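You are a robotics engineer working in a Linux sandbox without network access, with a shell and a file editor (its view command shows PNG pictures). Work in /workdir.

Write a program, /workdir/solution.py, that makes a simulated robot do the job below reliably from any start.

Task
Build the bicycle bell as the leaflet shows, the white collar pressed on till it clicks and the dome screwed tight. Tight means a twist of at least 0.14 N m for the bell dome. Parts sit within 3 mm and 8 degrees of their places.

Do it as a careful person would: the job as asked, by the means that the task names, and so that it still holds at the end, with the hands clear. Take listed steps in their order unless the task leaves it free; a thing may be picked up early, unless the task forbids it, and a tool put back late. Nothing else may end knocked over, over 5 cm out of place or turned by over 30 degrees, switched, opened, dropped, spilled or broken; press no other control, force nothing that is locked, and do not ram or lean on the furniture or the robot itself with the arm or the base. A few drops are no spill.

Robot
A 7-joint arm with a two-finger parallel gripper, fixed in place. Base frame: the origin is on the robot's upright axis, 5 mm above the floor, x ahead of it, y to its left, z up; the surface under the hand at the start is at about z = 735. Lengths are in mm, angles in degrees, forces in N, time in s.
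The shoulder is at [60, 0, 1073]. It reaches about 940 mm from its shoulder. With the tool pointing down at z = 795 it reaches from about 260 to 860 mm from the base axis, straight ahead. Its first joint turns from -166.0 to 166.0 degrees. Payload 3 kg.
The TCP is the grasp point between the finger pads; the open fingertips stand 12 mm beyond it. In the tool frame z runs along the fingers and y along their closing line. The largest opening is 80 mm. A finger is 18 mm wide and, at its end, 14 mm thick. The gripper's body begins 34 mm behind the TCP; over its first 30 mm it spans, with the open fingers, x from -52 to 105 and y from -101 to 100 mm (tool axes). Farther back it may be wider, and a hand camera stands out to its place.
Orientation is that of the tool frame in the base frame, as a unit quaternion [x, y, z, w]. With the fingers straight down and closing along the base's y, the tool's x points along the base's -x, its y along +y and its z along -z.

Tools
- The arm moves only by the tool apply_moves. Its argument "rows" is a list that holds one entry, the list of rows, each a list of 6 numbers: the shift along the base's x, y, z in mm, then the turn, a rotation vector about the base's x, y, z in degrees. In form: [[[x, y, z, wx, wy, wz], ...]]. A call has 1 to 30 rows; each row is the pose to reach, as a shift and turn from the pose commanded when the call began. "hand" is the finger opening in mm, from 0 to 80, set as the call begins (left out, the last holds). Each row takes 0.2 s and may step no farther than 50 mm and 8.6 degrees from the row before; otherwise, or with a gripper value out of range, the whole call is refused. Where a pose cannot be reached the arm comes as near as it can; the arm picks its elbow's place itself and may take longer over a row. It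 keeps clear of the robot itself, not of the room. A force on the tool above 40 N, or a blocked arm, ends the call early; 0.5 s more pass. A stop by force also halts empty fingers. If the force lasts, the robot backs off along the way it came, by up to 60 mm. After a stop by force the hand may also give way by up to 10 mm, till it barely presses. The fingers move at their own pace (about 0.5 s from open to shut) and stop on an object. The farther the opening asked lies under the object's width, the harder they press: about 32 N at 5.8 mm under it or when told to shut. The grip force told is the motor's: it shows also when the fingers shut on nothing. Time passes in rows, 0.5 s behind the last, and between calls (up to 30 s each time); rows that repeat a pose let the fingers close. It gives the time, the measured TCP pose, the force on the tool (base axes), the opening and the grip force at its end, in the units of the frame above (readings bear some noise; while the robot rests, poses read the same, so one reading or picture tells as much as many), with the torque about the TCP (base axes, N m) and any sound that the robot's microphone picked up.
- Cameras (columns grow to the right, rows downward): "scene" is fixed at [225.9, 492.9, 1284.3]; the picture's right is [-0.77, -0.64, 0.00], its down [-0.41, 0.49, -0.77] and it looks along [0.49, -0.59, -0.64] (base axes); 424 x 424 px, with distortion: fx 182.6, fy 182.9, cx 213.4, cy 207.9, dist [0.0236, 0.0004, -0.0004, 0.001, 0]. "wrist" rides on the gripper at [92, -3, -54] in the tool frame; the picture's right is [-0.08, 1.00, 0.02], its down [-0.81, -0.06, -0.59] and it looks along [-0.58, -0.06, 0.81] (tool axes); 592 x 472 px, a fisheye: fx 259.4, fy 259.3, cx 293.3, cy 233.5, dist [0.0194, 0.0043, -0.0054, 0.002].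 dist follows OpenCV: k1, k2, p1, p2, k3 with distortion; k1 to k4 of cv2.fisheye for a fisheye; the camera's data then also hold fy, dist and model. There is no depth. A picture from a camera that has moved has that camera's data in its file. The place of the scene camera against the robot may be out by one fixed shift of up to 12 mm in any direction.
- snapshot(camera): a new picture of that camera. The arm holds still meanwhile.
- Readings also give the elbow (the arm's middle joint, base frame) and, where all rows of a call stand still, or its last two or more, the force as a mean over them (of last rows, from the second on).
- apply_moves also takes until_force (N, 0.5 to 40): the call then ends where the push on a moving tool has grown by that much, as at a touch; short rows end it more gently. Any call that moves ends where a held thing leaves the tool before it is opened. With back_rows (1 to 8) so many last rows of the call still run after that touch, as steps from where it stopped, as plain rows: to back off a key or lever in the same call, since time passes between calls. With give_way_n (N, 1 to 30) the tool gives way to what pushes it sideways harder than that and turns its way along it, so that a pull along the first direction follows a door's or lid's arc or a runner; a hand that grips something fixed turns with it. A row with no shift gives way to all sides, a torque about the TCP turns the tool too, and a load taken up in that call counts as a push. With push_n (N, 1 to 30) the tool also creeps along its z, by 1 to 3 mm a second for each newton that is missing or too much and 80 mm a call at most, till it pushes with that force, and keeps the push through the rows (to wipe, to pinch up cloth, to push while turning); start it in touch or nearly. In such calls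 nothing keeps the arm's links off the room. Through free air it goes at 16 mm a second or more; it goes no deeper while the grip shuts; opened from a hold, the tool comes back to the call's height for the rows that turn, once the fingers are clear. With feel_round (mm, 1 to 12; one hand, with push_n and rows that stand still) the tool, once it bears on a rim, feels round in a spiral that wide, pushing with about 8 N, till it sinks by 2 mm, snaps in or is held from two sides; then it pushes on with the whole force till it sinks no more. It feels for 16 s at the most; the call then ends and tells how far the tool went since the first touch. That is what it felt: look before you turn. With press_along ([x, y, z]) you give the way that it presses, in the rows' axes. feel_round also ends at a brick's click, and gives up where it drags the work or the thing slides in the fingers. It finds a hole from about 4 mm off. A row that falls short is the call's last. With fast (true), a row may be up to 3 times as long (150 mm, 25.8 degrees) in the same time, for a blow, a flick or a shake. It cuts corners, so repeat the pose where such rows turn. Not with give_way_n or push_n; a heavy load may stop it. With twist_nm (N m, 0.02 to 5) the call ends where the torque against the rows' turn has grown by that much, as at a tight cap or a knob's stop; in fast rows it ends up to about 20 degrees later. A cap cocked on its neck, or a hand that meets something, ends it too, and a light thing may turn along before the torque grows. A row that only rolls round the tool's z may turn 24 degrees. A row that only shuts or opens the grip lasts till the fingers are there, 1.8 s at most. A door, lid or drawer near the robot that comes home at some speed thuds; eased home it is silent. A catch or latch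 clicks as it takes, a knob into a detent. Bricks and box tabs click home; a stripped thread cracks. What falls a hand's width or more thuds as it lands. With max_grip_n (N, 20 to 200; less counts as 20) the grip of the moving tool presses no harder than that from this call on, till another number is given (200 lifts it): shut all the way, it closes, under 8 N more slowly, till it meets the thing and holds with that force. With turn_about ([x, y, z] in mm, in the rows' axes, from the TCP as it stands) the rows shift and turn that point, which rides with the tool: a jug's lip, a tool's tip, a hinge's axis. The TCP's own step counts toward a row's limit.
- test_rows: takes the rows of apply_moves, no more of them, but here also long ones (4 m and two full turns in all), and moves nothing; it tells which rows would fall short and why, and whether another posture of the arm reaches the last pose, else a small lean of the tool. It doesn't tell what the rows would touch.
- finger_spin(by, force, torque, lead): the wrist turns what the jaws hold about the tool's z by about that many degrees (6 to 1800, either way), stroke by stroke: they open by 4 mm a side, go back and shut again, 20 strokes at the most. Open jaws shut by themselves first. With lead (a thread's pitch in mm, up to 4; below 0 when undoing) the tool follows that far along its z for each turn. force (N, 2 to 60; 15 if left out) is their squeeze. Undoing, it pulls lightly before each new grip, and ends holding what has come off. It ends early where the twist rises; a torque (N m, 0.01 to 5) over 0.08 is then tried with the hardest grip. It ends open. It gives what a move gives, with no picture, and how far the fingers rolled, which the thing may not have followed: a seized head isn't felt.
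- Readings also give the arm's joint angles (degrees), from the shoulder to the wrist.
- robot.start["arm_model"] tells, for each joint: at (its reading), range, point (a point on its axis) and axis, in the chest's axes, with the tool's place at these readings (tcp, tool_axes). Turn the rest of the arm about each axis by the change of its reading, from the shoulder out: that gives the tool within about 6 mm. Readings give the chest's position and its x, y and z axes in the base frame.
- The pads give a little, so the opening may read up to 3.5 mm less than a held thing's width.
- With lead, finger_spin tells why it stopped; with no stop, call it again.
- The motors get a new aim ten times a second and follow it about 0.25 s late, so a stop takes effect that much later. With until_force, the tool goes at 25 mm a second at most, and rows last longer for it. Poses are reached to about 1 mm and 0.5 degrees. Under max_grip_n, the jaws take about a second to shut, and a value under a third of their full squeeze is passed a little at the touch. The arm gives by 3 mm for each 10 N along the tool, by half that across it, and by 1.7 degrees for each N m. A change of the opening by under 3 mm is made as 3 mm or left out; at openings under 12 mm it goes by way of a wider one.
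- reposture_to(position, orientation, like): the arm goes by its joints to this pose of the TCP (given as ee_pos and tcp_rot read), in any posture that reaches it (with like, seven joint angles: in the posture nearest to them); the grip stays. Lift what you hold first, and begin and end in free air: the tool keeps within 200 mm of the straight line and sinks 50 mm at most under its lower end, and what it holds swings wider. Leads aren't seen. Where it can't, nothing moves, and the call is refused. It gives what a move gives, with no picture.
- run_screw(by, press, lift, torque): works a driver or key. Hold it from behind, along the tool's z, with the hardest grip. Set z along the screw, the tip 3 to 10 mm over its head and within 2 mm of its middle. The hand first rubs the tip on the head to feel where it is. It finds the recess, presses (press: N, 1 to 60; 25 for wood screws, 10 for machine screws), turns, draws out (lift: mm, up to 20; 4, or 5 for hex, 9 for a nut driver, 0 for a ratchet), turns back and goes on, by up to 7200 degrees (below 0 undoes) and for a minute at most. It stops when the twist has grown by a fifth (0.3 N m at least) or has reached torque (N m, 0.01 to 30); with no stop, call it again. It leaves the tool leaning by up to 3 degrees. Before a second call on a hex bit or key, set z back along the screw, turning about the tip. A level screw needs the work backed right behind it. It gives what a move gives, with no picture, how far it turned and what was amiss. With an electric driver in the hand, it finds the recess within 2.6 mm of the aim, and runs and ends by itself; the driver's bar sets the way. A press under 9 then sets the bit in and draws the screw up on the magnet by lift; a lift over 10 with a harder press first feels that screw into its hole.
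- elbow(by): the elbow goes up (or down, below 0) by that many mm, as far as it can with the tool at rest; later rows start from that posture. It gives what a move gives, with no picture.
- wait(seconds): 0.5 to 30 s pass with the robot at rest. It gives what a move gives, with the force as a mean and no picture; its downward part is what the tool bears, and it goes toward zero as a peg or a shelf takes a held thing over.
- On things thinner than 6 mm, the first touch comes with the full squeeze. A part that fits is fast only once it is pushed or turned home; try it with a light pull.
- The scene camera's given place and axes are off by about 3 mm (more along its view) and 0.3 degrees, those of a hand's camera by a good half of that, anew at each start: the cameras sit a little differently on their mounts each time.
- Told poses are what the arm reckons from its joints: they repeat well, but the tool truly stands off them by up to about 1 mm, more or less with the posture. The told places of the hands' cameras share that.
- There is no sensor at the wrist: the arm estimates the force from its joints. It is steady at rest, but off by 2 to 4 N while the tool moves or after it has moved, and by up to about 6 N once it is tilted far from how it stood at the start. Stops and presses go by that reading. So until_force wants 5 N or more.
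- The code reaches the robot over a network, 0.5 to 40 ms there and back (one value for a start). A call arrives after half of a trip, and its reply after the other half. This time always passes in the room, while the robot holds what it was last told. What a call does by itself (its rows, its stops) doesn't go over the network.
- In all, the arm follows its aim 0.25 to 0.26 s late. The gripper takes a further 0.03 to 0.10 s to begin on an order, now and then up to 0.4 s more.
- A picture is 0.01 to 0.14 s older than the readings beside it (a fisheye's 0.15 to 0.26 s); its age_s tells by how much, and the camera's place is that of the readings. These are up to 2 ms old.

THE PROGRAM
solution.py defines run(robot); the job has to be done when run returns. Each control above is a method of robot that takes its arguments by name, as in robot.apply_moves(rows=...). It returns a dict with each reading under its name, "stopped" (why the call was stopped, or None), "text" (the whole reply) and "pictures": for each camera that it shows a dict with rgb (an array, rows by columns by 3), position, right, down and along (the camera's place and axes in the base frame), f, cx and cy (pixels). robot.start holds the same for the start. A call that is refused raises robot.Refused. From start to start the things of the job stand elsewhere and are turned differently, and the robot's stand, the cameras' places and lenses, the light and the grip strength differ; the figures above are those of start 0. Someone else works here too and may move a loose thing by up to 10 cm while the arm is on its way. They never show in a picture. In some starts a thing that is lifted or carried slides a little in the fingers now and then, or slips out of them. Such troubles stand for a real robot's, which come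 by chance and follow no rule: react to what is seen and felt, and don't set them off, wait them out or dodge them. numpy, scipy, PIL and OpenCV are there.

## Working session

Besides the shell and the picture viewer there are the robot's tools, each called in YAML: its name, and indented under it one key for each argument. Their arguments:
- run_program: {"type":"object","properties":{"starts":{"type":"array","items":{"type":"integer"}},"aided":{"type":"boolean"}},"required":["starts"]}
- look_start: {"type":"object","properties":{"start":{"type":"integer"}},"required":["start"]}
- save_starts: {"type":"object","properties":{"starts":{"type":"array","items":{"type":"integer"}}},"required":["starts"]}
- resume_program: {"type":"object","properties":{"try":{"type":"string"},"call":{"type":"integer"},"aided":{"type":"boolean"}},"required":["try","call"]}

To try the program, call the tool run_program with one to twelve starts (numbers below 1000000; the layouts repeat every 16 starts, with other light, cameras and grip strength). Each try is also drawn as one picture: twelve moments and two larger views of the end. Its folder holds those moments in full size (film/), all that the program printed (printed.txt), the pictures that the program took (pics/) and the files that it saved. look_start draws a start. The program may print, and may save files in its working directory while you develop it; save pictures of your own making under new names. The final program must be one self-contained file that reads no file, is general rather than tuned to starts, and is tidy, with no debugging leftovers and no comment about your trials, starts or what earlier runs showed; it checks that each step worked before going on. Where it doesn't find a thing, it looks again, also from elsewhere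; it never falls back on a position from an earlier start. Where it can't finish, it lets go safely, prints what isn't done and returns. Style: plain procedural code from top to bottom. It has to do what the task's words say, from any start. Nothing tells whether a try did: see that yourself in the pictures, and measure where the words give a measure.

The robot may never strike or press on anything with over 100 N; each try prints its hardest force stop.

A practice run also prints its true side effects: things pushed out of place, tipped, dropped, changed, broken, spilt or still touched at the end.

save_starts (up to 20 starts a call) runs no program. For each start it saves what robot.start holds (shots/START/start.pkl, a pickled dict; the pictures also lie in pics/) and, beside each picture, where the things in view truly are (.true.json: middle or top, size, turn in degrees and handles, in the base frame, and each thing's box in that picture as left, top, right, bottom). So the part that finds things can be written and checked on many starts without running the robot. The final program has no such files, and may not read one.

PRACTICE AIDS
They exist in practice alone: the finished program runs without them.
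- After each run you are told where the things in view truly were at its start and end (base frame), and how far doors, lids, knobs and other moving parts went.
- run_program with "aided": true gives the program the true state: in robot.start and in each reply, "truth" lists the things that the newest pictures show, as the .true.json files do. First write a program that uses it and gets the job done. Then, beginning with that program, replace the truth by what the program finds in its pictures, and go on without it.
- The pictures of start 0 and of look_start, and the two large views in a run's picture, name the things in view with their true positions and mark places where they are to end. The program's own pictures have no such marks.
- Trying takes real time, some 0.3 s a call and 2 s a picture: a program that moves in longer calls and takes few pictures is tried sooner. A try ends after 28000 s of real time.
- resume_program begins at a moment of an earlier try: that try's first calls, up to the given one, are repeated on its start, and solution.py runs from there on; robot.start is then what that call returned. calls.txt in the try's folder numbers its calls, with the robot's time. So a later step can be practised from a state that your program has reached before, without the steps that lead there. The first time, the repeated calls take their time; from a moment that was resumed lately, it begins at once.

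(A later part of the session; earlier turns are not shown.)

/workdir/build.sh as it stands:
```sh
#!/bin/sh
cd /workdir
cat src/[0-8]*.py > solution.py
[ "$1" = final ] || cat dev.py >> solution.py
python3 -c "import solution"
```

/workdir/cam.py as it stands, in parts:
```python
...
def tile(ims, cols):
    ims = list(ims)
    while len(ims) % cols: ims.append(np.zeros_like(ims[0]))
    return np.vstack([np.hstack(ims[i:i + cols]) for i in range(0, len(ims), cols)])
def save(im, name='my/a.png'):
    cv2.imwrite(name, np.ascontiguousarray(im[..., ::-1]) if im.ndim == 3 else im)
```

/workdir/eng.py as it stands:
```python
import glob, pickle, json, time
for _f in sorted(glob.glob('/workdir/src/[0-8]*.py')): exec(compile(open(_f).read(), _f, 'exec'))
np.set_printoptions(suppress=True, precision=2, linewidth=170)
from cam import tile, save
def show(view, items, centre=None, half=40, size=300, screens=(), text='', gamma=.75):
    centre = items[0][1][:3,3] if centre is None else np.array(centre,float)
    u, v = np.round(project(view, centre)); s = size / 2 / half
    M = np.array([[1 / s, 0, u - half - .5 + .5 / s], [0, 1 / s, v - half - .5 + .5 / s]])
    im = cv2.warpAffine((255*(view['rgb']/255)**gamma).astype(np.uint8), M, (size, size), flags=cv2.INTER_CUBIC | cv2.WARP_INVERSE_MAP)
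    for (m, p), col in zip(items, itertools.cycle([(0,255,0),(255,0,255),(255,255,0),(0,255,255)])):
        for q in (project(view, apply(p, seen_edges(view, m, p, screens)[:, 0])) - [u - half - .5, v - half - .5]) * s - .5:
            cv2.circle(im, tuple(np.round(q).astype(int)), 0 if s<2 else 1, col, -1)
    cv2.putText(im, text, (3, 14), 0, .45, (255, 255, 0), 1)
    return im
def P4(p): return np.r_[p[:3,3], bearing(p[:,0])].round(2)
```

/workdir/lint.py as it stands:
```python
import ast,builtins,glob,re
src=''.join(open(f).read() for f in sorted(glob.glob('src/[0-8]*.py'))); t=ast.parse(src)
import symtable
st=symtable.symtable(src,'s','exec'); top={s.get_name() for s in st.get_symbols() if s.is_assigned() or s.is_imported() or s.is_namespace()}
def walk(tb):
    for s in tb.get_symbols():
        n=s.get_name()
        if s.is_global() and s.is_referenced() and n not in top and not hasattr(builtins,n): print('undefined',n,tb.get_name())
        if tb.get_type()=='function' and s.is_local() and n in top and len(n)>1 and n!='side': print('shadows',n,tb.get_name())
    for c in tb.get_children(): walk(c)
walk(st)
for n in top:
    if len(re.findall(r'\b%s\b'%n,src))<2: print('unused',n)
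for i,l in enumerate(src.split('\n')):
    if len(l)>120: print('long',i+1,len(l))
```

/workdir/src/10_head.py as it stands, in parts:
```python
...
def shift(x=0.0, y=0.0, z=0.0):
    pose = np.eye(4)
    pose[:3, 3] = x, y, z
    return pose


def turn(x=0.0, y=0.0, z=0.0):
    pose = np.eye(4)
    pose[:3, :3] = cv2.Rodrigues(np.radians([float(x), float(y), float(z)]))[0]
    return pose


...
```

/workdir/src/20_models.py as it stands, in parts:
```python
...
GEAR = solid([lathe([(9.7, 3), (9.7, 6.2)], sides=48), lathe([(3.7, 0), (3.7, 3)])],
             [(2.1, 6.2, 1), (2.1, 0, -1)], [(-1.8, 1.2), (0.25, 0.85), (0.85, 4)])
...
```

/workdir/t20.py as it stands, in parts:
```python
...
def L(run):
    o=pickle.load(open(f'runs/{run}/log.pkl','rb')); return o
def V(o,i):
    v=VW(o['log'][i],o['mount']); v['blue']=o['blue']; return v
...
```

```bash
cd /workdir && cat src/55_locate.py src/60_steps.py
```

```text
def lying(part, rest, yaw, spot):
    """The part's pose with its middle over the spot, resting at the spot's height."""
    pose = turn(z=yaw) @ rest
    corners = apply(pose, part.model["corners"])
    return nudged(pose, spot - [*(corners.min(0) + corners.max(0))[:2] / 2, corners[:, 2].min()])


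def middle(part, pose):
    return apply(pose, part.model["flesh"]).mean(0)


def supports(job, eye, point):
    """Where the line of sight through the point passes over faces that a part can lie on, the highest first."""
    faces = [(job.stand @ shift(z=FLOOR), (24, 24), 5), (job.stand @ shift(z=PLATE_TOP), (59, 42), 6),
             (job.board @ shift(*BLOCK), (20, 17), 30), (job.board, (230, 120), 25),
             (job.board @ shift(z=-BOARD_THICKNESS), (900, 900), 0)]
    for face, half, doubt in faces:
        spot = eye + (point - eye) * (eye[2] - face[2, 3] - 5) / (eye[2] - point[2]) - 5 * UP
        beyond = (np.abs(apply(inverse(face), spot)[:2]) - half).max()
        if beyond < doubt:
            yield spot
        if beyond < -doubt:
            return


def can_lean(job, part, pose):
    """Whether something bears the part in this pose, and props it if it is aslant; a bare peg must not pass for it."""
    centre, points = middle(part, pose), apply(pose, part.model["edges"][:, 0])
    lowest, in_dish = points[:, 2].min(), np.hypot(*apply(inverse(job.stand), centre)[:2]) < 27
    return (any(-2.5 < lowest - spot[2] < (22 if in_dish else 8) for spot in supports(job, centre + 200 * UP, centre))
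            and (tilt_of(pose) > 60 or cdist(raised_points(job, part, lowest + 2), points).min() < 5)
            and (part.period or cdist(apply(job.board, PEGS)[:, :2], [centre[:2]]).min() > 5)
            and has_room(job, part, nudged(pose, 2 * UP)))


def has_room(job, part, pose):
    flesh = apply(pose, part.model["flesh"])
    return all(inside(model, apply(inverse(place), flesh)).mean() < 0.15 for model, place in obstacles(job, part))


def identify(job, views, part, point, reach):
    """The best resting pose within reach of the line of sight through the point, as (score, pose)."""
    eye, screens = views[0]["pose"][:3, 3], [(STAND, job.stand)]
    shifts = grid(reach, 1.6 * np.linalg.norm(point - eye) / views[0]["focal"][0])
    cases = [(spot, rest, shifts, -0.05 * (abs(rest[2, 2]) < 0.999))
             for spot in supports(job, eye, point) for rest in part.rests]
    if part.holder is not None:
        cases += [(peg, part.rests[0], grid(1.5, 0.75), 0.1) for peg in apply(job.board, PEGS)
                  if np.linalg.norm(peg - point) < reach + 12]
    fits = [(0.0, shift(*point))]
    for spot, rest, shifts, bonus in cases:
        period = part.period if abs(rest[2, 2]) > 0.999 else 360
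        poses = [lying(part, rest, yaw, spot) for yaw in range(0, period or 1, 8 if part.period else 20)]
        rough = search(views, part.model, poses, shifts, detail=40)[1]
        score, pose = refine(views, part.model, rough, (2, 2, 0, 0, 0, 8 * bool(period)), screens)
        if has_room(job, part, pose):
            fits.append((score + bonus * (score > 0.35), pose))
    return best_of(fits)


def measure(job, views, part, point):
    """The part's pose near the point in close views, resting or leaning on something, as (score, pose)."""
    score, pose = identify(job, views, part, point, 5 + np.ptp(part.model["corners"][:, 0]) / 6)
    screens = fixtures(job)
    if len(views) != 2 and min(match([view], part.model, pose, screens=screens)[0] for view in views) < 0.5:
        for free in (refine(views, part.model, pose, (3, 3, 3, 15, 15, 8), screens, (5, 4, 3, 2)),
                     search_freely(views, part.model, point, screens)):
            if free[0] - 0.06 > score and can_lean(job, part, free[1]):
                score, pose = free[0] - 0.06, free[1]
    if part.model is RING or part.model is COLLAR:
        rival = SimpleNamespace(**{**vars(part), "model": COLLAR if part.model is RING else RING})
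        if identify(job, views, rival, middle(part, pose), 4)[0] > score + 0.02:
            score = 0
        if tilt_of(pose) > 90:
            pose = pose @ shift(z=part.model["corners"][:, 2].max()) @ turn(x=180)
    return score, pose


def novelty(view, earlier, ground):
    """How much the ground has changed between two views from the same place, from 0 to 1."""
    if np.linalg.norm(difference(view["pose"], earlier["pose"])) > 10:
        return 0.0
    now, then = (cv2.blur(tint(one, project(one, ground)), (3, 3)) for one in (view, earlier))
    now -= np.median(now - then, axis=(0, 1))
    near = np.ones((3, 3))
    return np.clip(np.maximum(now - cv2.dilate(then, near), cv2.erode(then, near) - now).max(-1) / 0.1 - 0.7, 0, 1)


def sightings(job, view, part):
    """The poses at which the part may show in a wide view, the likeliest first."""
    cell, eye = 1.5, view["pose"][:3, 3]
    xs, ys = np.arange(-420, 420, cell), np.arange(-300, 150, cell)
    ground = apply(job.board, box(xs, ys, [12]).reshape(len(xs), -1, 3))
    share = likeness(view, ground, part.model)
    size = np.ptp(part.model["corners"], axis=0)
    blur = min(size[:2]) / 4 / cell
    fresh = cv2.GaussianBlur(share * novelty(view, job.first_view, ground), (0, 0), blur)
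    for line in (np.ones((1, 61)), np.ones((61, 1))):
        share -= cv2.morphologyEx(share, cv2.MORPH_OPEN, line)
    blobs = cv2.GaussianBlur(share, (0, 0), blur) - cv2.GaussianBlur(share, (0, 0), 3 * blur) + 2 * fresh
    for x, y, _ in job.clutter["edges"][::6, 0]:
        blobs[np.ix_(np.abs(xs - x) < 45, np.abs(ys - y) < 30)] = 0
    peaks = (blobs == cv2.dilate(blobs, np.ones((13, 13)))) & (blobs > max(0.05, 0.2 * blobs.max()))
    order = np.argsort(-blobs[peaks])
    fits = []
    for point, bonus in zip(ground[peaks][order], np.minimum(fresh[peaks][order], 0.3)):
        known = any(hidden([point + 0.2 * (point - eye)], eye, *other)[0] for other in loose_parts(job, part))
        if not known and len(fits) < (14 if size.max() < 15 else 5):
            score, pose = identify(job, [view], part, point, 2 + size.max() / 2.5)
            fits.append((score + bonus, pose))
    fits.sort(key=lambda fit: np.linalg.norm(fit[1][:3, 3] - job.board[:3, 3]) / 1500 - fit[0])
    return [pose for score, pose in fits if score > 0.28]


def guesses(job, part):
    """Points where the part may be: where it was last seen, then what looks from ever other places turn up."""
    if part.pose is not None:
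        yield middle(part, part.pose)
    for count, place in enumerate([(), (-30, 40, 190, 0), (30, 40, 190, 180), (0, -90, 130), (200, -40), (-180, -40),
                                   (0, -170, 240)]):
        if reachable(over_board(job, *place)):
            for pose in sightings(job, look_from(job, over_board(job, *place)), part)[:3]:
                yield middle(part, pose)
        if count == 1:
            yield from apply(job.stand, box((-12, 12), (-12, 12), [FLOOR + 7]))


def inspect(job, part, point):
    """Looks at the point from two sides, and from a third unless the part plainly is on its holder."""
    places = list(itertools.islice(viewpoints(job, point, STEEP_LOOKS), 2))
    views = [look_from(job, place, 60) for place in places]
    if len(views) == 2:
        score, pose = measure(job, views, part, point)
        if score > 0.48 and tilt_of(pose) < 1 and 7 < pose[2, 3] - job.board[2, 3] < 12:
            return score, pose
    views += [look_from(job, place, 60) for place in itertools.islice(viewpoints(job, point, SLANT_LOOKS), 1)]
    return measure(job, views, part, point) if views else (0, None)


def locate(job, part):
    for _ in range(2):
        tried = []
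        for point in guesses(job, part):
            if all(np.linalg.norm(point - other) > 5 for other in tried):
                score, pose = inspect(job, part, point)
                part.pose = pose if score > 0.38 else None
                if part.pose is not None:
                    return
                tried.append(point)
    raise GiveUp(f"the {part.name} wasn't found")


# ---------------------------------------------------------------- handling a part

def fingers(job):
    return hand_model(round(job.reading["grip_width"]), 0, 0), job.tool


def take_hold(job, part, grip, opening):
    """Shuts the fingers on the part and keeps its pose in the hand."""
    x, z, _, width, _ = grip
    reading = set_fingers(job, 0)
    if not max(width - 4, 1) < reading < width + 2.5:
        set_fingers(job, opening)
        raise Mishap(f"the fingers shut to {reading} mm")
    job.hold, job.width, part.taken = inverse(job.tool) @ part.pose, width, True
    job.hold[1, 3] -= apply(job.hold, (x, 0, z))[1]


def let_go(job, part, spread):
    part.pose, job.hold = job.tool @ job.hold, None
    set_fingers(job, job.width + spread)


def go_over(job, part, tool, opening):
    """Brings the fingers over the part and makes sure that it is still there, unless a second search has shown it."""
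    above = apply(part.pose, part.model["corners"])[:, 2].max() + TIP + 16 - tool[2, 3]
    travel(job, nudged(tool, above * UP), hand=opening)
    view, screens = look(job), [fingers(job), *fixtures(job)]
    shown = len(seen_edges(view, part.model, part.pose, screens)) > 0.6 * len(seen_edges(view, part.model, part.pose))
    if shown and distance(part.pose, part.doubted) > 2:
        score, pose = search([view], part.model, [part.pose], grid(4, 0.5), screens)
        if score < 0.2 or distance(pose, part.pose) > 2.5:
            part.doubted = part.pose
            raise Mishap("it isn't where it was a moment ago")


def drag(job, part):
    """Slides the part under the fingertips to where it can be taken."""
    tool, by = plan_drag(job, part)
    go_over(job, part, tool, 0)
    align(job, nudged(tool, 4 * UP), slack=1.2)
    lower(job, tool[2, 3] - 1)
    rows = np.outer(np.r_[np.zeros(4), np.linspace(0, 1, 20)], [*by, 0, 0, 0])
    note(job, job.robot.apply_moves(rows=[rows.tolist()], push_n=5, press_along=[0, 0, -1]))
    part.pose = nudged(part.pose, by)


def pick(job, part):
    locate(job, part)
    plan = plan_pick(job, part)
    if plan is None:
        drag(job, part)
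        raise Mishap("it had to be slid into the open")
    tool, grip, opening, aside = plan
    go_over(job, part, tool, opening)
    roomy = opening >= grip[3] + SPREAD and is_clear(hand_model(grip[3], SPREAD, 3), tool, APPROACH + 3 * UP,
                                                     obstacles(job, part))
    try:
        align(job, nudged(tool, (3 if roomy else job.tool[2, 3] - tool[2, 3]) * UP), slack=1.2)
        if lower(job, tool[2, 3]) > 2.5:
            raise Mishap("the fingers met something on the way down")
    except Mishap:
        part.bumps += 1
        raise
    take_hold(job, part, grip, opening)
    part.pose, part.bumps = None, 0
    lift(job, 3 if aside.any() else 10, hold=1)
    if aside.any():
        step(job, [*aside, 0, 0, 0, 0], hold=1)


def check_hold(job, part, view):
    """Measures whether the part has slid, tipped or turned in the fingers."""
    screens, held = [fingers(job)], job.tool @ job.hold
    pivot = job.tool @ shift(z=TIP - 2)
    turns = itertools.product(range(-24, 25, 2), range(-6, 7, 2)) if part.model is LEVER else [(0, 0)]
    poses = [pivot @ turn(y=tip) @ inverse(pivot) @ held @ turn(z=yaw) for tip, yaw in turns]
    before = search([view], part.model, [held], grid(0, 1, np.arange(-0.8, 0.9, 0.2)), screens)[0]
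    score, pose = search([view], part.model, poses, grid(0, 1, np.arange(-8, 2, 0.2)), screens)
    if score > before + 0.06:
        job.hold = inverse(job.tool) @ pose


def place(job, part):
    """Carries the held part to its pin, feeds it on and lets go."""
    travel(job, aloft(job, plan_place(job, part)[0]))
    view = look(job)
    if not track_stand(job, view, [fingers(job), (part.model, job.tool @ job.hold)]):
        raise Mishap("the stand isn't where it was")
    check_hold(job, part, view)
    tool, short = plan_place(job, part)
    for offset in [(0, 0), *polar(1.1, [0, 180, 90, 270]), *polar(2.0, range(0, 360, 45))]:
        aim = nudged(tool, apply(turn(z=heading_of(tool)), (*offset, part.entry + 2.5)))
        align(job, aim, slack=1.2)
        lower(job, tool[2, 3] + max(short, part.entry - 3.5), [(0, 0), *polar(0.8, [0, 180, 90, 270])])
        if job.tool[2, 3] - tool[2, 3] < max(short + 0.6, part.entry - 2.5):
            lower(job, tool[2, 3] + short)
            return let_go(job, part, 5)
        lift(job, 3, hold=1)
    raise Mishap("it didn't go onto its pin")


def set_down(job, part):
    tool = plan_set_down(job, part)
    travel(job, nudged(tool, 8 * UP))
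    lift(job, 0, hold=2)
    lower(job, tool[2, 3])
    let_go(job, part, SPREAD)
    step(job, [*(-15 * job.tool[:3, 2]), 0, 0, 0], hold=2)


def seat_error(job, part):
    """Looks at the stand: the part's height over its seat and its turn from it, both endless if it isn't there.

    A ring's turn is that about the post, where the striker arm has carried it.
    """
    views = [view_of_stand(job, heading, [(part.model, part.seat)]) for heading in (145, 35)]
    screens = [(STAND, job.stand)] + [(p.model, p.pose) for p in job.parts if p.done and p is not part]
    seat = job.stand @ part.seat
    pivot = job.stand if part.model is RING else seat
    yaws = range(-36, 37, 3) if part.period or part.model is RING else [0]
    poses = [pivot @ turn(z=yaw) @ inverse(pivot) @ seat for yaw in yaws]
    rough = search(views, part.model, poses, grid(1.2, 0.4, np.arange(-5, part.entry + 1, 0.5)), screens)[1]
    score, pose = refine(views, part.model, rough, (1, 1, 2, 0, 0, 3 * bool(part.period)), screens, (2, 1.5))
    if score < 0.25:
        return np.inf, np.inf
    part.pose = pose
    pointer = pose[:, 3] - pivot[:, 3] if part.model is RING else pose[:, 0]
    return pose[2, 3] - seat[2, 3], wrap(bearing(pointer) - bearing(seat[:, 0]), 180)


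def square(job, part, twist):
    """Turns the lever or the striker arm on its pin by shutting the fingers on one end, where that end belongs."""
    tool = job.stand @ part.seat @ hand_pose(np.add(part.end, TIP * UP), 0)
    travel(job, nudged(tool, 12 * UP), hand=min(22 + 1.1 * abs(twist), 60))
    align(job, nudged(tool, 7 * UP), slack=1.2)
    if lower(job, tool[2, 3]):
        raise Mishap("the fingers met something on the way down")
    set_fingers(job, 0)
    set_fingers(job, 22)


def is_seated(job, part):
    """Whether the part sits in its place; one that is merely turned on its pin is set straight."""
    height, twist = seat_error(job, part)
    if part.end and height < 2.2 and abs(twist) > 3.5:
        square(job, part, twist)
        height, twist = seat_error(job, part)
    return height < (12 if part.model is COLLAR else 2.2) and abs(twist) < 5.5


# ---------------------------------------------------------------- the steps of the job

STROKE = 100            # the turn that the fingers can make without meeting the lever's thumb pad
TIGHT = 0.2             # N m, with a margin over what is asked for


def straighten(job, part):
    if not is_seated(job, part):
        raise Mishap(f"the {part.name} doesn't sit in its place")


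def fit(job, part):
    """Puts the part on its pin, from wherever it now is, and sees that it sits there."""
    if job.hold is not None:
        set_down(job, part)
    if not (part.taken and is_seated(job, part)):
        if part.model is RING and any(other.taken for other in job.parts if other.model is RING):
            straighten(job, job.parts[2])
        pick(job, part)
        place(job, part)
        straighten(job, part)
    part.done = True


def press(job, collar):
    """Pushes on the collar's top, one finger each side of the post, till it clicks."""
    view_of_stand(job)
    tool = job.stand @ hand_pose((0, 0, POST_TOP + TIP + 2), 180)
    travel(job, nudged(tool, 4 * UP), hand=7.5)
    align(job, tool, slack=1.2)
    free = job.reading["force"][2]
    for _ in range(40):
        if job.clicked or lift(job, -1.0, hold=1)["force"][2] - free > 31:
            break
    lift(job, 25)
    if not job.clicked and seat_error(job, collar)[0] > 0.9:
        raise Mishap("it didn't click")


def turn_dome(job, warily):
    """Turns the held dome clockwise by one stroke; True if the twist rose well above that of free running first."""
    end, rise = job.turned + STROKE, 0.0
    while job.turned < end:
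        angle = min(2 if warily or rise > 0.12 else 20 if job.turned < THREAD - 180 else 6, end - job.turned)
        job.twists.append(step(job, [0, 0, 0, 0, 0, -angle], pace=10)["wrist_torque"][2])
        job.turned += angle
        free = np.median(job.twists)
        rise = job.twists[-1] - free
        if np.mean(job.twists[-2:]) - free > 0.28 or rise > 0.36:
            return True
    return False


def tighten(job, dome):
    """Screws the dome down, till it is seen to be home and resists a fresh grip at once.

    The twist on it is what the wrist is relieved of as the fingers open.
    """
    if job.hold is not None:
        let_go(job, dome, SPREAD)
    resisted = False
    for stroke in range(26):
        if resisted or stroke % 5 == 0:
            height = seat_error(job, dome)[0]
            if np.isinf(height):
                raise Mishap("it can't be made out on the post")
            tool = dome.pose @ hand_pose((0, 0, TIP + 2.5), dome.heading)
            travel(job, tool, hand=58 + SPREAD)
        else:
            tool = nudged(tool, -PITCH * STROKE / 360 * UP)
            step(job, difference(job.tool, tool) * [0, 0, 0, 0, 0, 1], pace=11)
        align(job, tool)
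        take_hold(job, dome, dome.grips[0], 58 + SPREAD)
        lift(job, -1.2)
        start, again = job.turned, resisted
        resisted = turn_dome(job, again)
        twist = lift(job, 1.0)["wrist_torque"][2]
        let_go(job, dome, SPREAD)
        twist -= job.reading["wrist_torque"][2]
        if resisted and again and job.turned - start <= 12 and twist > TIGHT:
            if height > -2.2:
                raise GiveUp("the dome jams before it is down")
            print(f"dome: tight at {twist:.2f} N m")
            return
    raise GiveUp("the dome doesn't get tight")


def loosen(job):
    """Opens fingers that have shut on something they weren't meant to carry."""
    if job.hold is None and job.reading["grasp_force"] > 5:
        set_fingers(job, min(job.reading["grip_width"] + 6, 80))


def persist(job, action, part):
    for _ in range(12 if action is fit else 4):
        try:
            loosen(job)
            return action(job, part)
        except Mishap as mishap:
            print(f"{part.name}: {mishap}")
    raise GiveUp(f"every try to {action.__name__} the {part.name} went wrong")


def clear_away(job, part):
    """Lets go of whatever is held, where it can't fall, and takes the hand away from the work."""
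    loosen(job)
    if job.hold is not None and part.done:
        let_go(job, part, SPREAD)
    elif job.hold is not None:
        set_down(job, part)
    if job.clutter is not None:
        travel(job, over_board(job))


def run(robot):
    job = SimpleNamespace(robot=robot, parts=list_parts(), mount=np.eye(4), board=None, stand=None, clutter=None,
                          blue=None, hold=None, width=0, clicked=False, turned=0, twists=[])
    note(job, robot.start)
    lever, gear, arm, left_ring, right_ring, collar, dome = job.parts
    steps = [(fit, lever), (fit, gear), (fit, arm), (fit, left_ring), (fit, right_ring), (fit, collar),
             (press, collar), (straighten, right_ring), (straighten, lever), (fit, dome), (tighten, dome)]
    try:
        survey(job)
        while steps:
            persist(job, *steps[0])
            steps.pop(0)
        print("The bell is built.")
    except (GiveUp, Mishap, robot.Refused) as trouble:
        print(f"Stopped: {trouble}. Not done:", ", ".join(f"{action.__name__} {part.name}" for action, part in steps))
    try:
        clear_away(job, steps[0][1] if steps else dome)
    except (GiveUp, Mishap, robot.Refused) as trouble:
        print(f"The hand couldn't be taken away: {trouble}")
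```

```bash
cd /workdir && cat dev.py; cat brief.sh; cat story.py; cat ed.py; cat t20.py
```

```text
# ======== development logging
import pickle, time, traceback
np.set_printoptions(suppress=True, precision=2, linewidth=170)
LOG = []; OUT = {'log': LOG}; TAG = ['survey']; JOB = []; LINES = []; DROPS = {}; DROP_P = 0; PRACTICE = False
def P4(p): return np.r_[p[:3, 3], bearing(p[:, 0]), tilt_of(p)].round(1).tolist()
def say(*a):
    LINES.append('%6.1f ' % (JOB[0].reading['clock'] if JOB else 0) + ' '.join(map(str, a)))
def truth(p):
    key = 'ring' if 'ring' in p.name else p.name
    return [(B4(shift(*t['centre']))[:3], round(wrap(t['yaw'] - bearing(JOB[0].board[:, 0]))), t['tilt']) for t in LOG[-1]['truth'] or [] if key in t['name']] or ''
class Spy:
    def __init__(s, r): s.r = r
    def __getattr__(s, k): return getattr(s.r, k)
    def snapshot(s, **k):
        r = s.r.snapshot(**k); j = JOB[0]
        LOG.append(dict(j.reading, tag=TAG[-1], pictures=r['pictures'], truth=r.get('truth'), hold=j.hold, stand=j.stand, poses=[p.pose for p in j.parts], done=[p.done for p in j.parts]))
        return r
    def apply_moves(s, **k):
        if TAG[-1] in DROPS and JOB[0].hold is not None:
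            d = np.linalg.norm(np.array(k['rows'][0])[:, :3], axis=1)
            if d[-1] > DROPS[TAG[-1]]:
                s.r.apply_moves(rows=[(np.array(k['rows'][0]) * DROPS.pop(TAG[-1]) / d[-1]).tolist()])
                r = dict(s.r.apply_moves(rows=[[[0] * 6] * 3], hand=min(80, JOB[0].width + 20))); r['stopped'] = 'TEST left the tool'
                say('TESTDROP', TAG[-1], B4(shift(*r['ee_pos']))[:3]); return r
            DROPS[TAG[-1]] -= d[-1]
        r = s.r.apply_moves(**k)
        if r.get('heard') and 'thud' not in r['heard']: say('HEARD', r['heard'], TAG[-1], r['force'])
        if r['stopped']: say('STOPPED', r['stopped'][:70], TAG[-1], 'at', B4(shift(*r['ee_pos']))[:3])
        if np.linalg.norm(r['force']) > 12 and 'press' not in TAG[-1]: say('FORCE', r['force'], TAG[-1], B4(shift(*r['ee_pos']))[:3])
        OUT.setdefault('moves', []).append((r['clock'], TAG[-1], k['rows'][0][-1], r['ee_pos'], r['force'], r['wrist_torque'], r['grip_width']))
        return r
def wrapf(name, after=None, tag=False):
    f = globals()[name]
    @functools.wraps(f)
    def g(*a, **k):
        if tag: TAG.append(name + (' ' + a[1].name if len(a) > 1 and hasattr(a[1], 'name') else ''))
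        try: r = f(*a, **k)
        finally:
            if tag: TAG.pop()
        if after: after(r, *a)
        return r
    globals()[name] = g
_note = note
def note(job, r):
    JOB[:] = [job]; return _note(job, r)
LAST = {}
wrapf('refine', lambda r, *a: LAST.update(refine=r[0]))
wrapf('best_of', lambda r, *a: LAST.update(best=r[0]))
wrapf('search', lambda r, *a: (LAST.update(search2=LAST.get('search'), search=r[0]), TAG[-1].startswith('go_over') and say(' pregrasp %.2f' % r[0], difference(a[2][0], r[1])[:3])))
B4 = lambda p: P4(inverse(JOB[0].board) @ p)
HL = lambda t: '%s head %.0f lean %.0f' % (B4(t)[:3], wrap(heading_of(inverse(JOB[0].board) @ t)), lean_of(t))
for n in ('calibrate', 'pick', 'place', 'set_down', 'press', 'tighten', 'go_over', 'drag'): wrapf(n, tag=True)
wrapf('square', lambda r, j, p, t: say('squared', p.name), True)
wrapf('inspect', lambda r, j, p, pt: say('inspect', p.name, '%.2f' % r[0], r[1] is not None and B4(r[1]), '#%d' % len(LOG), truth(p)), True)
wrapf('sightings', lambda r, j, v, p: say(' sightings', p.name, [np.round(B4(x)[:3]).astype(int).tolist() for x in r[:3]]))
wrapf('locate', None, True)
wrapf('turn_dome', lambda r, j, w: r and say('resisted', j.turned, j.twists[-5:], np.median(j.twists)))
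wrapf('plan_pick', lambda r, j, p: say(' plan_pick', r and HL(r[0]), r and r[1:3], r[3] if r and r[3].any() else ''))
wrapf('plan_drag', lambda r, j, p: say(' plan_drag', HL(r[0]), r[1] @ j.board[:3, :3]))
wrapf('plan_set_down', lambda r, j, p: say(' plan_set_down', HL(r), B4(r @ j.hold)))
wrapf('plan_place', lambda r, j, p: LAST.update(place=(HL(r[0]), float(r[1]))))
wrapf('take_hold', lambda r, j, p, *a: 'tighten' in TAG[-1] or say(' grip', j.reading['grip_width'], P4(j.hold)))
wrapf('lower', lambda r, j, l, *a: r and say(' lower left %.1f' % r, j.reading['force'], TAG[-1]))
wrapf('check_hold', lambda r, j, p, v: say(' hold %.2f %.2f' % (LAST['search2'], LAST['search']), P4(j.hold), LAST['place']))
wrapf('track_stand', lambda r, j, *a: say(' stand %.2f' % LAST['best'], B4(j.stand)))
wrapf('seat_error', lambda r, j, p: say('seat', p.name, '%.2f' % LAST['refine'], np.array(r), '#%d' % len(LOG), truth(p)), True)
_print = print
def print(*a): say('PRINT', *a); PRACTICE or _print(*a)
_persist = persist
def persist(job, action, part):
    if not PRACTICE: return _persist(job, action, part)
    if action is not fit or part.model is RING and not job.parts[2].done: return
    try: _persist(job, action, part); say('RESULT ok', part.name)
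    except GiveUp as e: say('RESULT fail', e, truth(part)); _print('FAIL', e)
_run = run
def run(robot):
    rng = np.random.default_rng(int(robot.start['pictures']['wrist']['rgb'].sum()))
    for p, far in zip(list_parts(), (160, 108, 170, 190, 110, 108, 190)):
        if rng.random() < DROP_P: DROPS['place ' + p.name] = rng.uniform(40, 85 + far - 10)
    try: _run(Spy(robot))
    except Exception: _print(traceback.format_exc()[-900:])
    finally:
        j = JOB[0]; OUT.update(mount=j.mount, stand=j.stand, board=j.board, blue=j.blue, clutter=j.clutter)
        open('log.txt', 'w').write('\n'.join(LINES) + '\n'); pickle.dump(OUT, open('log.pkl', 'wb'))
#!/bin/sh
for d in runs/$1_start*; do echo "== $d $(tail -1 $d/calls.txt)"; grep -E "${2:-PRINT|STOPPED|FORCE|TESTDROP|squared|lower left}" $d/log.txt | cut -c1-${3:-170}; done
import sys,re
# compact story of a log: python3 story.py RUN [t0 t1]
t0,t1=map(float,sys.argv[2:4]) if len(sys.argv)>2 else (0,1e9); out=''
for l in open(f'runs/{sys.argv[1]}/log.txt'):
    t=float(l[:6]); s=l[7:].strip()
    if not t0<=t<=t1: continue
    s=re.sub(r'(?<![\d.])(-?\d+\.\d)(?!\d)',lambda m:str(round(float(m.group(1)))),s).replace(', ',',')
    if s.startswith('inspect'): out+='\n%d '%t+s[8:]
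    elif s.startswith('plan_pick'): out+=' |pick '+re.sub(r'^\[.*?\] ','',s[10:]).replace('head ','h').replace('lean ','l')
    elif s.startswith('FORCE'): out+=' F'+s.split()[1]
    elif s.startswith(('plan_drag','plan_set','RESULT','TESTDROP','STOPPED','FORCE','squared')): out+=' |'+s[:110]
    elif s.startswith('PRINT') and 'stopped in' not in s: out+=' !'+s.split(': ')[-1][:26]
    elif s.startswith('lower left'): out+=' L'+s.split()[2]
print(out)
import re
def sub(f,a,b):
    f=__import__('glob').glob('/workdir/src/%s*'%f)[0] if f[0].isdigit() else f
    s=open(f).read(); assert s.count(a)==1,(f,a,s.count(a)); open(f,'w').write(s.replace(a,b))
def func(name,new):
    for f in __import__('glob').glob('/workdir/src/*.py'):
        s=open(f).read(); m=re.search(r'^def %s\(.*?(?=^\n\n|\Z)'%name,s,re.S|re.M)
        if m:
            open(f,'w').write(s[:m.start()]+(new.strip('\n')+'\n'+s[m.end():] if new else s[m.end()+2:])); return
    assert 0,name
from data import *
import sys
def L(run):
    o=pickle.load(open(f'runs/{run}/log.pkl','rb')); return o
def V(o,i):
    v=VW(o['log'][i],o['mount']); v['blue']=o['blue']; return v
if __name__=='__main__':
  ims=[]
  for run in ['022_start6','022_start2','022_start3','022_start7']:
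    o=L(run)
    for i,l in enumerate(o['log']):
        if l['tag']=='place lever':
            v=V(o,i); p=v['tool']@l['hold']
            ims.append(show(v,[(LEVER,p)]+[(PAD,q) for q in v['pads']],half=60,size=400,text=run+' #%d'%(i+1),screens=[(PAD,q) for q in v['pads']],gamma=.55))
  save(tile(ims,3))
```

```bash
cd /workdir && ./build.sh && echo "DROP_P = 1; PRACTICE = True" >> solution.py && python3 lint.py | tail -20
```

```text
shadows fingers hand_model
shadows step grid
shadows fit lambda
shadows fit rate_poses
shadows place search_freely
shadows middle find_board
shadows place collides
shadows place genexpr
shadows fit lambda
shadows place guesses
shadows place inspect
unused run
```

run_program:
  starts: [9,0,10]
  aided: true

```text
start 9: the program ran to its end; ended at 1509 s after 942 calls; force stops 0; side effects: none; picture: runs/028_start9/film.png
truly, at the start (base frame, mm): thumb lever middle [336.0, 609.0, 775.0], turned -87.0 degrees; gear wheel middle [446.0, 647.0, 773.0], turned 152.0 degrees; striker arm middle [399.0, 689.0, 778.0], turned -152.0 degrees; striker ring middle [533.0, 427.0, 773.0], turned -37.0 degrees; striker ring middle [575.0, 389.0, 773.0], turned -43.0 degrees; retaining collar middle [598.0, 510.0, 774.0], turned 48.0 degrees; bell dome middle [624.0, 411.0, 772.0], turned 141.0 degrees; folded blue t-shirt middle [790.0, 174.0, 801.0], turned -42.0 degrees; folded blue t-shirt middle [790.0, 175.0, 779.0], turned -41.0 degrees; folded blue t-shirt middle [798.0, 173.0, 759.0], turned -43.0 degrees
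truly, at the end (base frame, mm): thumb lever middle [476.0, 551.0, 829.0], turned -46.0 degrees; bell dome middle [497.0, 547.0, 842.0], turned -142.0 degrees; bell stand middle [497.0, 547.0, 804.0], turned -42.0 degrees; bell kit board middle [491.0, 540.0, 772.0], turned -42.0 degrees; bell leaflet middle [639.0, 727.0, 881.0], turned -42.0 degrees

start 0: the program ran to its end; ended at 3366 s after 1746 calls; force stops 0; side effects: none; picture: runs/028_start0/film.png
truly, at the start (base frame, mm): thumb lever middle [710.0, 251.0, 761.0], turned -147.0 degrees; bell dome middle [766.0, -138.0, 758.0], turned -72.0 degrees
truly, at the end (base frame, mm): thumb lever middle [731.0, 103.0, 815.0], turned -104.0 degrees; gear wheel middle [688.0, 258.0, 757.0], turned -103.0 degrees; striker arm middle [749.0, 104.0, 818.0], turned -108.0 degrees; striker ring middle [652.0, -8.0, 759.0], turned 85.0 degrees; striker ring middle [641.0, -63.0, 759.0], turned 95.0 degrees; bell dome middle [738.0, 83.0, 829.0], turned -60.0 degrees; bell stand middle [738.0, 83.0, 791.0], turned -102.0 degrees; bell kit board middle [729.0, 85.0, 759.0], turned -102.0 degrees; bell leaflet middle [957.0, 33.0, 868.0], turned -102.0 degrees
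FAIL every try to fit the gear went wrong
FAIL the striker arm wasn't found

start 10: the program ran to its end; ended at 1572 s after 978 calls; force stops 0; side effects: none; picture: runs/028_start10/film.png
truly, at the start (base frame, mm): thumb lever middle [732.0, 195.0, 776.0], turned 85.0 degrees; striker arm middle [827.0, 201.0, 779.0], turned 27.0 degrees; bell dome middle [767.0, -113.0, 773.0], turned 138.0 degrees
truly, at the end (base frame, mm): thumb lever middle [744.0, 66.0, 830.0], turned -102.0 degrees; bell dome middle [751.0, 46.0, 843.0], turned 166.0 degrees; bell stand middle [751.0, 46.0, 805.0], turned -103.0 degrees; bell kit board middle [742.0, 48.0, 773.0], turned -103.0 degrees; bell leaflet middle [970.0, -3.0, 882.0], turned -103.0 degrees
```

```bash
cd /workdir && for s in 9 0 10; do echo "=== $s"; python3 story.py 028_start$s | cut -c1-330; done
```

```text
=== 9

57 lever 0.69 [-154,-50,8,17,0] #9 [([-162,-50,14],-45,0)] |pick h17 l0 ((-4,4,1,9,2),18) |TESTDROP place lever [-158,-51,76] !it left the fingers
123 lever 0.66 [-154,-50,8,15,0] #15 [([-162,-50,14],-47,0)] |pick h15 l0 ((-4,4,1,9,2),18) |RESULT ok lever
189 gear 0.98 [-105,52,9,42,0] #21 [([-105,51,12],-166,0)] |pick h102 l0 ((0,5,1,20,3),28) |TESTDROP place gear [-105,52,82] !it left the fingers
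248 gear 0.96 [-105,52,9,42,0] #27 [([-105,51,12],-166,0)] |pick h102 l0 ((0,5,1,20,3),28) |RESULT ok gear
304 striker arm 0.80 [-168,52,9,71,0] #33 [([-168,52,17],-110,0)] |pick h161 l0 ((0,9,0,43,4),52) |TESTDROP place striker arm [-96,34,117] !it left the fingers
364 striker arm 0.02 [-88,35,11,177,132] #40 [([-76,-58,6],-133,90)]
408 striker arm 0.50 [-82,-52,6,-133,88] #44 [([-76,-58,6],-133,90)] |pick h47 l0 ((0,5,2,10,4),19) !it has to be put down and  |plan_set_down [90,-97,15] head 90 lean 0 [85,-97,7,-90,90] |STOPPED stopped in row 6: the held thing left the tool; the commanded pose is  set_down striker arm at [91,-96 !it left the fingers
498 striker arm 0.54 [84,-96,6,-90,89] #51 [([92,-96,6],-89,90)] |pick h-180 l29 ((0,9,0,43,4),52) !it has to be put down and  |plan_set_down [90,-97,14] head -90 lean -32 [90,-89,3,0,28]
584 striker arm 0.66 [91,-77,11,180,132] #57 [([91,-71,6],0,131)] |pick h-90 l7 ((0,9,0,43,4),52) !it has to be put down and  |plan_set_down [90,-97,14] head 90 lean -26 [90,-92,8,0,99] L1
700 striker arm 0.63 [90,-89,5,0,76] #63 [([90,-98,6],180,74)] |pick h90 l29 ((0,9,0,43,4),52) !it has to be put down and  |plan_set_down [90,-97,14] head -90 lean -32 [90,-92,2,-180,15] L0
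786 striker arm 0.68 [90,-91,0,179,0] #69 [([90,-91,8],0,0)] |pick h89 l0 ((0,9,0,43,4),52) |RESULT ok striker arm
870 left ring 0.74 [162,-56,10,42,0] #75 [([106,-55,12],5,0),([163,-56,12],-1,0)] |pick h-158 l0 ((0,2,1,13,4),22) |TESTDROP place left ring [162,-56,104] !it left the fingers |squared left ring
980 left ring 0.34 [-13,22,69,-152,40] #85 [([106,-55,12],5,0),([163,-56,12],-1,0)]
1012 left ring 0.30 [-105,52,9,42,0] #89
1032 left ring 0.74 [162,-56,10,42,0] #91 [([106,-55,12],5,0),([163,-56,12],-1,0)] |pick h-158 l0 ((0,2,1,13,4),22) |RESULT ok left ring
1117 right ring 0.70 [106,-55,10,42,0] #99 [([106,-55,12],5,0)] |pick h172 l0 ((0,2,1,13,4),22) |TESTDROP place right ring [79,-36,117] !it left the fingers
1198 right ring 0.72 [74,-40,0,42,0] #108 [([74,-40,2],7,0)] |pick h162 l0 ((0,2,1,13,4),22) |RESULT ok right ring
1261 collar 0.99 [100,50,10,42,0] #114 [([100,50,13],90,0)] |pick h172 l0 ((0,4,1,12,3),21) |TESTDROP place collar [100,50,109] !it left the fingers
1319 collar 0.98 [100,51,10,42,0] #120 [([100,51,13],91,0)] |pick h172 l0 ((0,4,1,12,3),21) |RESULT ok collar
1392 dome 0.73 [185,-6,0,42,0] #127 [([185,-7,11],-177,0)] |pick h22 l0 ((0,5,1,58,4),67) |TESTDROP place dome [174,-5,117] !it left the fingers
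1454 dome 0.73 [174,-5,0,42,0] #134 [([174,-5,11],-172,0)] |pick h32 l0 ((0,5,1,58,4),67) |RESULT ok dome !PRINT The bell is built.
=== 0

56 lever 0.63 [-154,-51,8,16,0] #9 [([-163,-54,13],-45,0)] |pick h16 l0 ((-4,4,1,9,2),18) |STOPPED stopped in row 6: the held thing left the tool; the commanded pose is  place lever at [-158,-52,114] !it left the fingers
133 lever 0.57 [-132,-24,7,35,92] #16 [([-136,-34,10],34,90)] |pick h35 l0 ((0,3,2,6,4),15) !it has to be put down and  |plan_set_down [90,-97,16] head 90 lean 0 [87,-97,8,90,90]
225 lever 0.51 [91,-99,6,98,166] #22 [([92,-106,-1],160,168)] |pick h-172 l22 ((-6,2,0,50,4),60) !it has to be put down and  |plan_set_down [-95,-97,14] head -180 lean -45 [-89,-91,10,90,104] L1
319 lever 0.56 [-97,-89,0,86,0] #28 [([-100,-98,5],25,0)] |pick h86 l0 ((-4,4,1,9,2),18) |TESTDROP place lever [-69,-61,117] !it left the fingers
387 lever 0.23 [-64,-24,20,-93,100] #35 [([-130,-69,5],5,0)]
422 lever 0.46 [-125,-61,-1,66,4] #38 [([-130,-69,5],5,0)] |pick h66 l29 ((-30,6,1,14,4),23) !it isn't where it was a mo
485 lever 0.54 [-124,-61,0,65,0] #44 [([-130,-69,5],5,0)] |pick h155 l0 ((-6,2,0,50,4),60) !it has to be put down and  |plan_set_down [90,-97,14] head 90 lean 0 [96,-97,1,0,0]
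595 lever 0.66 [96,-98,0,0,0] #50 [([87,-97,5],-60,0)] |pick h0 l0 ((-4,4,1,9,2),18) |RESULT ok lever
676 gear 0.98 [-106,50,9,102,0] #56 [([-107,50,11],169,0)] |pick h102 l0 ((0,5,1,20,3),28) |TESTDROP place gear [-73,42,117] !it left the fingers
734 gear 0.86 [-96,38,6,102,180] #63 [([-97,36,2],25,180)] |pick h-68 l7 ((0,5,1,20,3),28) !it has to be put down and  |plan_set_down [-158,-83,17] head -90 lean -45 [-158,-78,12,74,128]
823 gear 0.79 [-158,-77,11,-24,138] #69 [([-160,-76,8],3,136)] |pick h-90 l22 ((0,5,1,20,3),28) !it has to be put down and  |plan_set_down [-158,-85,14] head -90 lean -26 [-158,-80,11,0,90] L1
925 gear 0.34 [-162,-79,10,178,90] #75 [([-164,-77,9],0,90)]
958 gear 0.38 [-146,-47,11,132,56] #79 [([-164,-77,9],0,90)]
1000 gear 0.34 [-162,-79,10,178,90] #83 [([-164,-77,9],0,90)]
1028 gear 0.41 [-149,-47,11,167,58] #86 [([-164,-77,9],0,90)] |pick h-92 l14 ((0,5,1,20,3),28) !the fingers shut to 0 mm
1093 gear 0.39 [-148,-47,12,152,59] #92 [([-164,-77,9],0,90)] |pick h-89 l14 ((0,5,1,20,3),28) !the fingers shut to 0 mm
1157 gear 0.41 [-148,-46,9,64,58] #98 [([-164,-77,9],0,90)] |pick h-87 l14 ((0,5,1,20,3),28) !it isn't where it was a mo
1212 gear 0.41 [-148,-46,10,91,58] #104 [([-164,-77,9],0,90)] |pick h-90 l14 ((0,5,1,20,3),28) !the fingers shut to 0 mm
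1283 gear 0.37 [-149,-44,6,-83,60] #110 [([-164,-77,9],0,90)]
1317 gear 0.48 [-27,-120,-2,170,113] #114 [([-164,-77,9],0,90)] |pick h88 l-7 ((0,5,1,20,3),24) !it isn't where it was a mo
1367 gear 0.32 [-32,-119,-2,2,90] #120 [([-164,-77,9],0,90)]
1401 gear 0.34 [-162,-79,9,179,89] #124 [([-164,-77,9],0,90)]
1429 gear 0.39 [-148,-46,9,88,56] #127 [([-164,-77,9],0,90)] |pick h-91 l0 ((0,5,1,20,3),28) !it isn't where it was a mo
1483 gear 0.41 [-148,-46,10,18,59] #133 [([-164,-77,9],0,90)] |pick h-89 l14 ((0,5,1,20,3),28) !the fingers shut to 0 mm
1547 gear 0.41 [-148,-46,10,30,58] #139 [([-164,-77,9],0,90)] |pick h-91 l14 ((0,5,1,20,3),28) !the fingers shut to 0 mm
1615 gear 0.36 [-148,-46,10,-14,61] #145 [([-164,-77,9],0,90)]
1650 gear 0.33 [-162,-79,10,-174,90] #149 [([-164,-77,9],0,90)]
1679 gear 0.42 [-148,-46,10,147,58] #152 [([-164,-77,9],0,90)] |pick h-91 l14 ((0,5,1,20,3),28) !the fingers shut to 0 mm |RESULT fail every try to fit the gear went wrong [([-164,-77,9],0,90)]
1744 striker arm 0.52 [-170,51,9,-107,0] #156 [([-173,50,16],77,0)] |pick h163 l0 ((0,9,0,43,4),52) |TESTDROP place striker arm [-23,16,117] !it left the fingers
1830 striker arm 0.04 [-35,73,31,0,132] #163 [([-30,15,70],8,48)]
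1864 striker arm 0.14 [-160,-78,13,166,76] #166 [([-29,15,70],7,46)]
1907 striker arm 0.15 [-24,7,67,-161,76] #170 [([-29,15,70],7,46)]
1940 striker arm 0.13 [-159,-75,8,-162,0] #173 [([-29,15,70],7,46)]
1967 striker arm 0.10 [-30,17,67,30,76] #176 [([-29,15,70],7,46)]
1991 striker arm 0.20 [-22,14,74,-146,132] #179 [([-29,15,70],7,46)]
2018 striker arm 0.06 [-2,-9,74,14,132] #182 [([-29,15,70],7,46)]
2042 striker arm 0.06 [15,36,62,174,0] #185 [([-29,15,70],7,46)]
2081 striker arm 0.12 [-159,-80,20,-177,132] #189 [([-29,15,70],7,46)]
2134 striker arm 0.11 [-76,128,9,0,163] #193 [([-29,15,70],7,46)]
2164 striker arm 0.11 [-32,117,11,-180,132] #196 [([-29,15,70],7,46)]
2218 striker arm 0.11 [-33,14,67,-178,76] #201 [([-29,15,70],7,46)]
2256 striker arm 0.14 [-187,-56,5,86,76] #204
2299 striker arm 0.00 [-41,74,11,-34,132] #208 [([-29,15,70],7,46)]
2340 striker arm 0.09 [-39,123,-7,180,17] #211 [([-29,15,70],7,46)]
2388 striker arm 0.14 [-22,14,67,-178,76] #215 [([-29,15,70],7,46)]
2427 striker arm 0.14 [-161,-79,13,174,76] #218 [([-29,15,70],7,46)]
2461 striker arm 0.13 [-161,-79,13,166,76] #221 [([-29,15,70],7,46)]
2504 striker arm 0.15 [-20,14,74,-89,132] #225 [([-29,15,70],7,46)]
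2538 striker arm 0.13 [-160,-79,13,166,76] #228 [([-29,15,70],7,46)]
2565 striker arm 0.11 [-33,11,67,78,76] #231 [([-29,15,70],7,46)]
2587 striker arm 0.16 [-21,10,67,-154,76] #234 [([-29,15,70],7,46)]
2613 striker arm 0.05 [3,-9,74,14,132] #237 [([-29,15,70],7,46)]
2637 striker arm 0.07 [-1,20,74,174,132] #240 [([-29,15,70],7,46)]
2676 striker arm 0.12 [-159,-80,20,-177,132] #244 [([-29,15,70],7,46)]
2727 striker arm 0.10 [-52,124,11,-1,132] #248 [([-29,15,70],7,46)]
2772 striker arm 0.02 [-106,50,9,150,0] #252
2817 striker arm 0.12 [-34,15,67,174,76] #256 [([-29,15,70],7,46)]
2853 striker arm 0.11 [-166,-79,13,174,76] #259
2887 striker arm 0.14 [-20,15,74,-90,132] #263 [([-29,15,70],7,46)]
2922 striker arm 0.06 [-52,129,10,-16,135] #266 [([-29,15,70],7,46)] |RESULT fail the striker arm wasn't found [([-29,15,70],7,46)]
2944 collar 0.67 [98,51,10,102,0] #268 [([95,49,13],90,0)] |pick h172 l0 ((0,4,1,12,3),21) |TESTDROP place collar [97,51,109] !it left the fingers
3005 collar 0.85 [95,10,0,102,0] #275 [([93,10,3],-159,0)] |pick h142 l0 ((0,4,1,12,3),21) |STOPPED stopped in row 4: the held thing left the tool; the commanded pose is  place collar at [54,10,116] !it left the fingers
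3079 collar 0.84 [115,-9,0,102,0] #282 [([112,-10,3],-98,180)] |pick h172 l0 ((0,4,1,12,3),21) L1 L10 |RESULT ok collar
3177 dome 0.63 [203,83,0,102,0] #289 [([202,82,10],29,0)] |pick h92 l0 ((0,5,1,58,4),67) |TESTDROP place dome [174,72,117] !it left the fingers
3235 dome 0.71 [174,73,0,102,0] #296 [([173,72,10],31,0)] |pick h92 l0 ((0,5,1,58,4),67) |STOPPED stopped in row 5: the held thing left the tool; the commanded pose is  place dome at [174,73,95] !it left the fingers
3294 dome 0.70 [174,72,0,102,0] #303 [([172,72,10],30,0)] |pick h92 l0 ((0,5,1,58,4),67) L4 |RESULT ok dome !PRINT The bell is built.
=== 10

58 lever 0.63 [-146,-48,8,-111,0] #9 [([-142,-41,15],-172,0)] |pick h69 l0 ((-4,4,1,9,2),18) |TESTDROP place lever [-76,-20,117] !it left the fingers
138 lever 0.54 [-76,-22,0,52,0] #16 [([-83,-28,7],-10,0)] |pick h52 l0 ((-30,6,1,14,4),23) !the lever doesn't sit in i
225 lever 0.43 [-28,-9,49,53,68] #25 [([-34,-15,44],-25,68)] |pick h-127 l-45 ((-4,4,1,9,2),13) !it has to be put down and  |plan_set_down [90,-97,16] head 90 lean 23 [90,-94,1,-90,0]
345 lever 0.53 [90,-93,0,-98,0] #31 [([92,-87,7],-159,0)] |pick h82 l0 ((-4,4,1,9,2),18) |RESULT ok lever
422 gear 0.93 [-105,50,9,103,0] #37 [([-106,50,13],169,0)] |pick h103 l0 ((0,5,1,20,3),28) |TESTDROP place gear [-95,48,116] !it left the fingers
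486 gear 0.68 [-96,48,3,37,35] #44 [([-95,48,6],168,35)] |pick h170 l-14 ((0,5,1,20,3),28) !it has to be put down and  |plan_set_down [90,-97,14] head 0 lean -45 [85,-97,1,-140,3] L1
581 gear 0.86 [85,-97,0,103,0] #50 [([85,-97,4],-3,0)] |pick h83 l0 ((0,5,1,20,3),28) |RESULT ok gear
657 striker arm 0.83 [-168,50,9,129,0] #56 [([-169,50,18],130,0)] |pick h39 l0 ((0,9,0,43,4),52) |TESTDROP place striker arm [-142,44,117] !it left the fingers
736 striker arm 0.02 [-148,59,11,-26,132] #63 [([-96,-17,9],141,0)]
768 striker arm 0.17 [-157,-72,8,-170,0] #66 [([-96,-17,9],141,0)]
822 striker arm 0.74 [-96,-17,0,141,0] #70 [([-96,-17,9],141,0)] |pick h-129 l0 ((0,9,0,43,4),52) |RESULT ok striker arm
917 left ring 0.83 [163,-55,10,103,0] #76 [([106,-55,13],-16,0),([162,-55,13],20,0)] |pick h173 l0 ((0,2,1,13,4),22) |TESTDROP place left ring [133,-44,116] !it left the fingers
997 left ring 0.81 [145,-31,0,103,0] #85 [([145,-31,3],-114,180)] |pick h173 l0 ((0,2,1,13,4),22) |RESULT ok left ring
1078 right ring 0.82 [107,-55,10,103,0] #93 [([106,-55,13],-16,0),([-17,11,74],-107,178)] |pick h173 l0 ((0,2,1,13,4),22) |TESTDROP place right ring [92,-45,116] !it left the fingers
1158 right ring 0.78 [92,-45,0,103,0] #102 [([91,-44,3],-14,0)] |pick h173 l0 ((0,2,1,13,4),22) |RESULT ok right ring
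1227 collar 1.03 [100,50,10,103,0] #108 [([99,50,14],90,0)] |pick h173 l0 ((0,4,1,12,3),21) |TESTDROP place collar [68,38,116] !it left the fingers
1293 collar 0.86 [68,38,0,162,2] #115 [([68,38,4],93,0)] |pick h-178 l14 ((0,4,1,12,3),16) L1 L1 |RESULT ok collar
1396 dome 0.74 [151,61,0,103,0] #122 [([151,60,12],-119,0)] |pick h83 l0 ((0,5,1,58,4),67) |TESTDROP place dome [152,61,110] !it left the fingers
1452 dome 0.76 [151,61,0,103,0] #129 [([151,60,12],-119,0)] |pick h83 l0 ((0,5,1,58,4),67) L1 L1 L1 L1 L1 |RESULT ok dome !PRINT The bell is built.
```

```bash
cd /workdir && cat data.py | head -60; cat > t30.py <<'E'
from t20 import *
o=L('028_start0'); B=o['board']
ims=[]
for i in (72,73,74):
    v=V(o,i); p=B@shift(-162,-79,10)@turn(z=178)@turn(x=-90)
    ims.append(show(v,[(GEAR,p)],half=70,size=400,text='#%d'%i,gamma=.7))
for i in (83,84,85):
    v=V(o,i); p=o['log'][86]['poses'][1]
    ims.append(show(v,[(GEAR,p)],half=70,size=400,text='#%d'%i,gamma=.7))
save(tile(ims,3))
E
OMP_NUM_THREADS=1 python3 t30.py
```

```text
from eng import *
def VW(l,mount):
    v=make_view(l['pictures']['wrist']); v['pose']=v['told']@mount
    v['tool']=np.eye(4); v['tool'][:3,:3]=Rotation.from_quat(l['tcp_rot']).as_matrix(); v['tool'][:3,3]=l['ee_pos']; v['width']=l['grip_width']
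    v['pads']=[v['tool']@turn(z=s)@shift(y=v['width']/2) for s in (0,180)]; v['truth']=l.get('truth'); v['tag']=l['tag']
    return v
def load(f,tags=None):
    o=pickle.load(open(f,'rb')); V={}
    for l in o['log']:
        if tags is None or l['tag'] in tags: V.setdefault(l['tag'],[]).append(VW(l,o['mount']))
    ov=VW([l for l in o['log'] if l['tag']=='survey'][-1],o['mount'])
    o['blue']=np.median(sample(ov['rgb'],project(ov,apply(o['stand']@shift(y=-10),box(range(-120,120,8),range(-110,-50,8),[0])))[None])[0],0)
    for vs in V.values():
        for v in vs: v['blue']=o['blue']
    o['V']=V; o['board']=o['stand']@shift(y=-10); o['T']={t['name']:t for l in o['log'] for t in (l['truth'] or [])}; o['n']=int(f.split('start')[1].split('/')[0]); return o
FILES=sorted(glob.glob('runs/01[67]_start*/log.pkl'),key=lambda f:int(f.split('start')[1].split('/')[0]))
def top(v,board,h=0,xs=(-260,260),ys=(-150,150),res=1.):
    X,Y=np.meshgrid(np.arange(*xs,res),np.arange(ys[1],ys[0],-res))
    return np.clip(sample(v['rgb'],project(v,apply(board,np.dstack([X,Y,0*X+h]))),cv2.INTER_CUBIC),0,255).astype(np.uint8)
```

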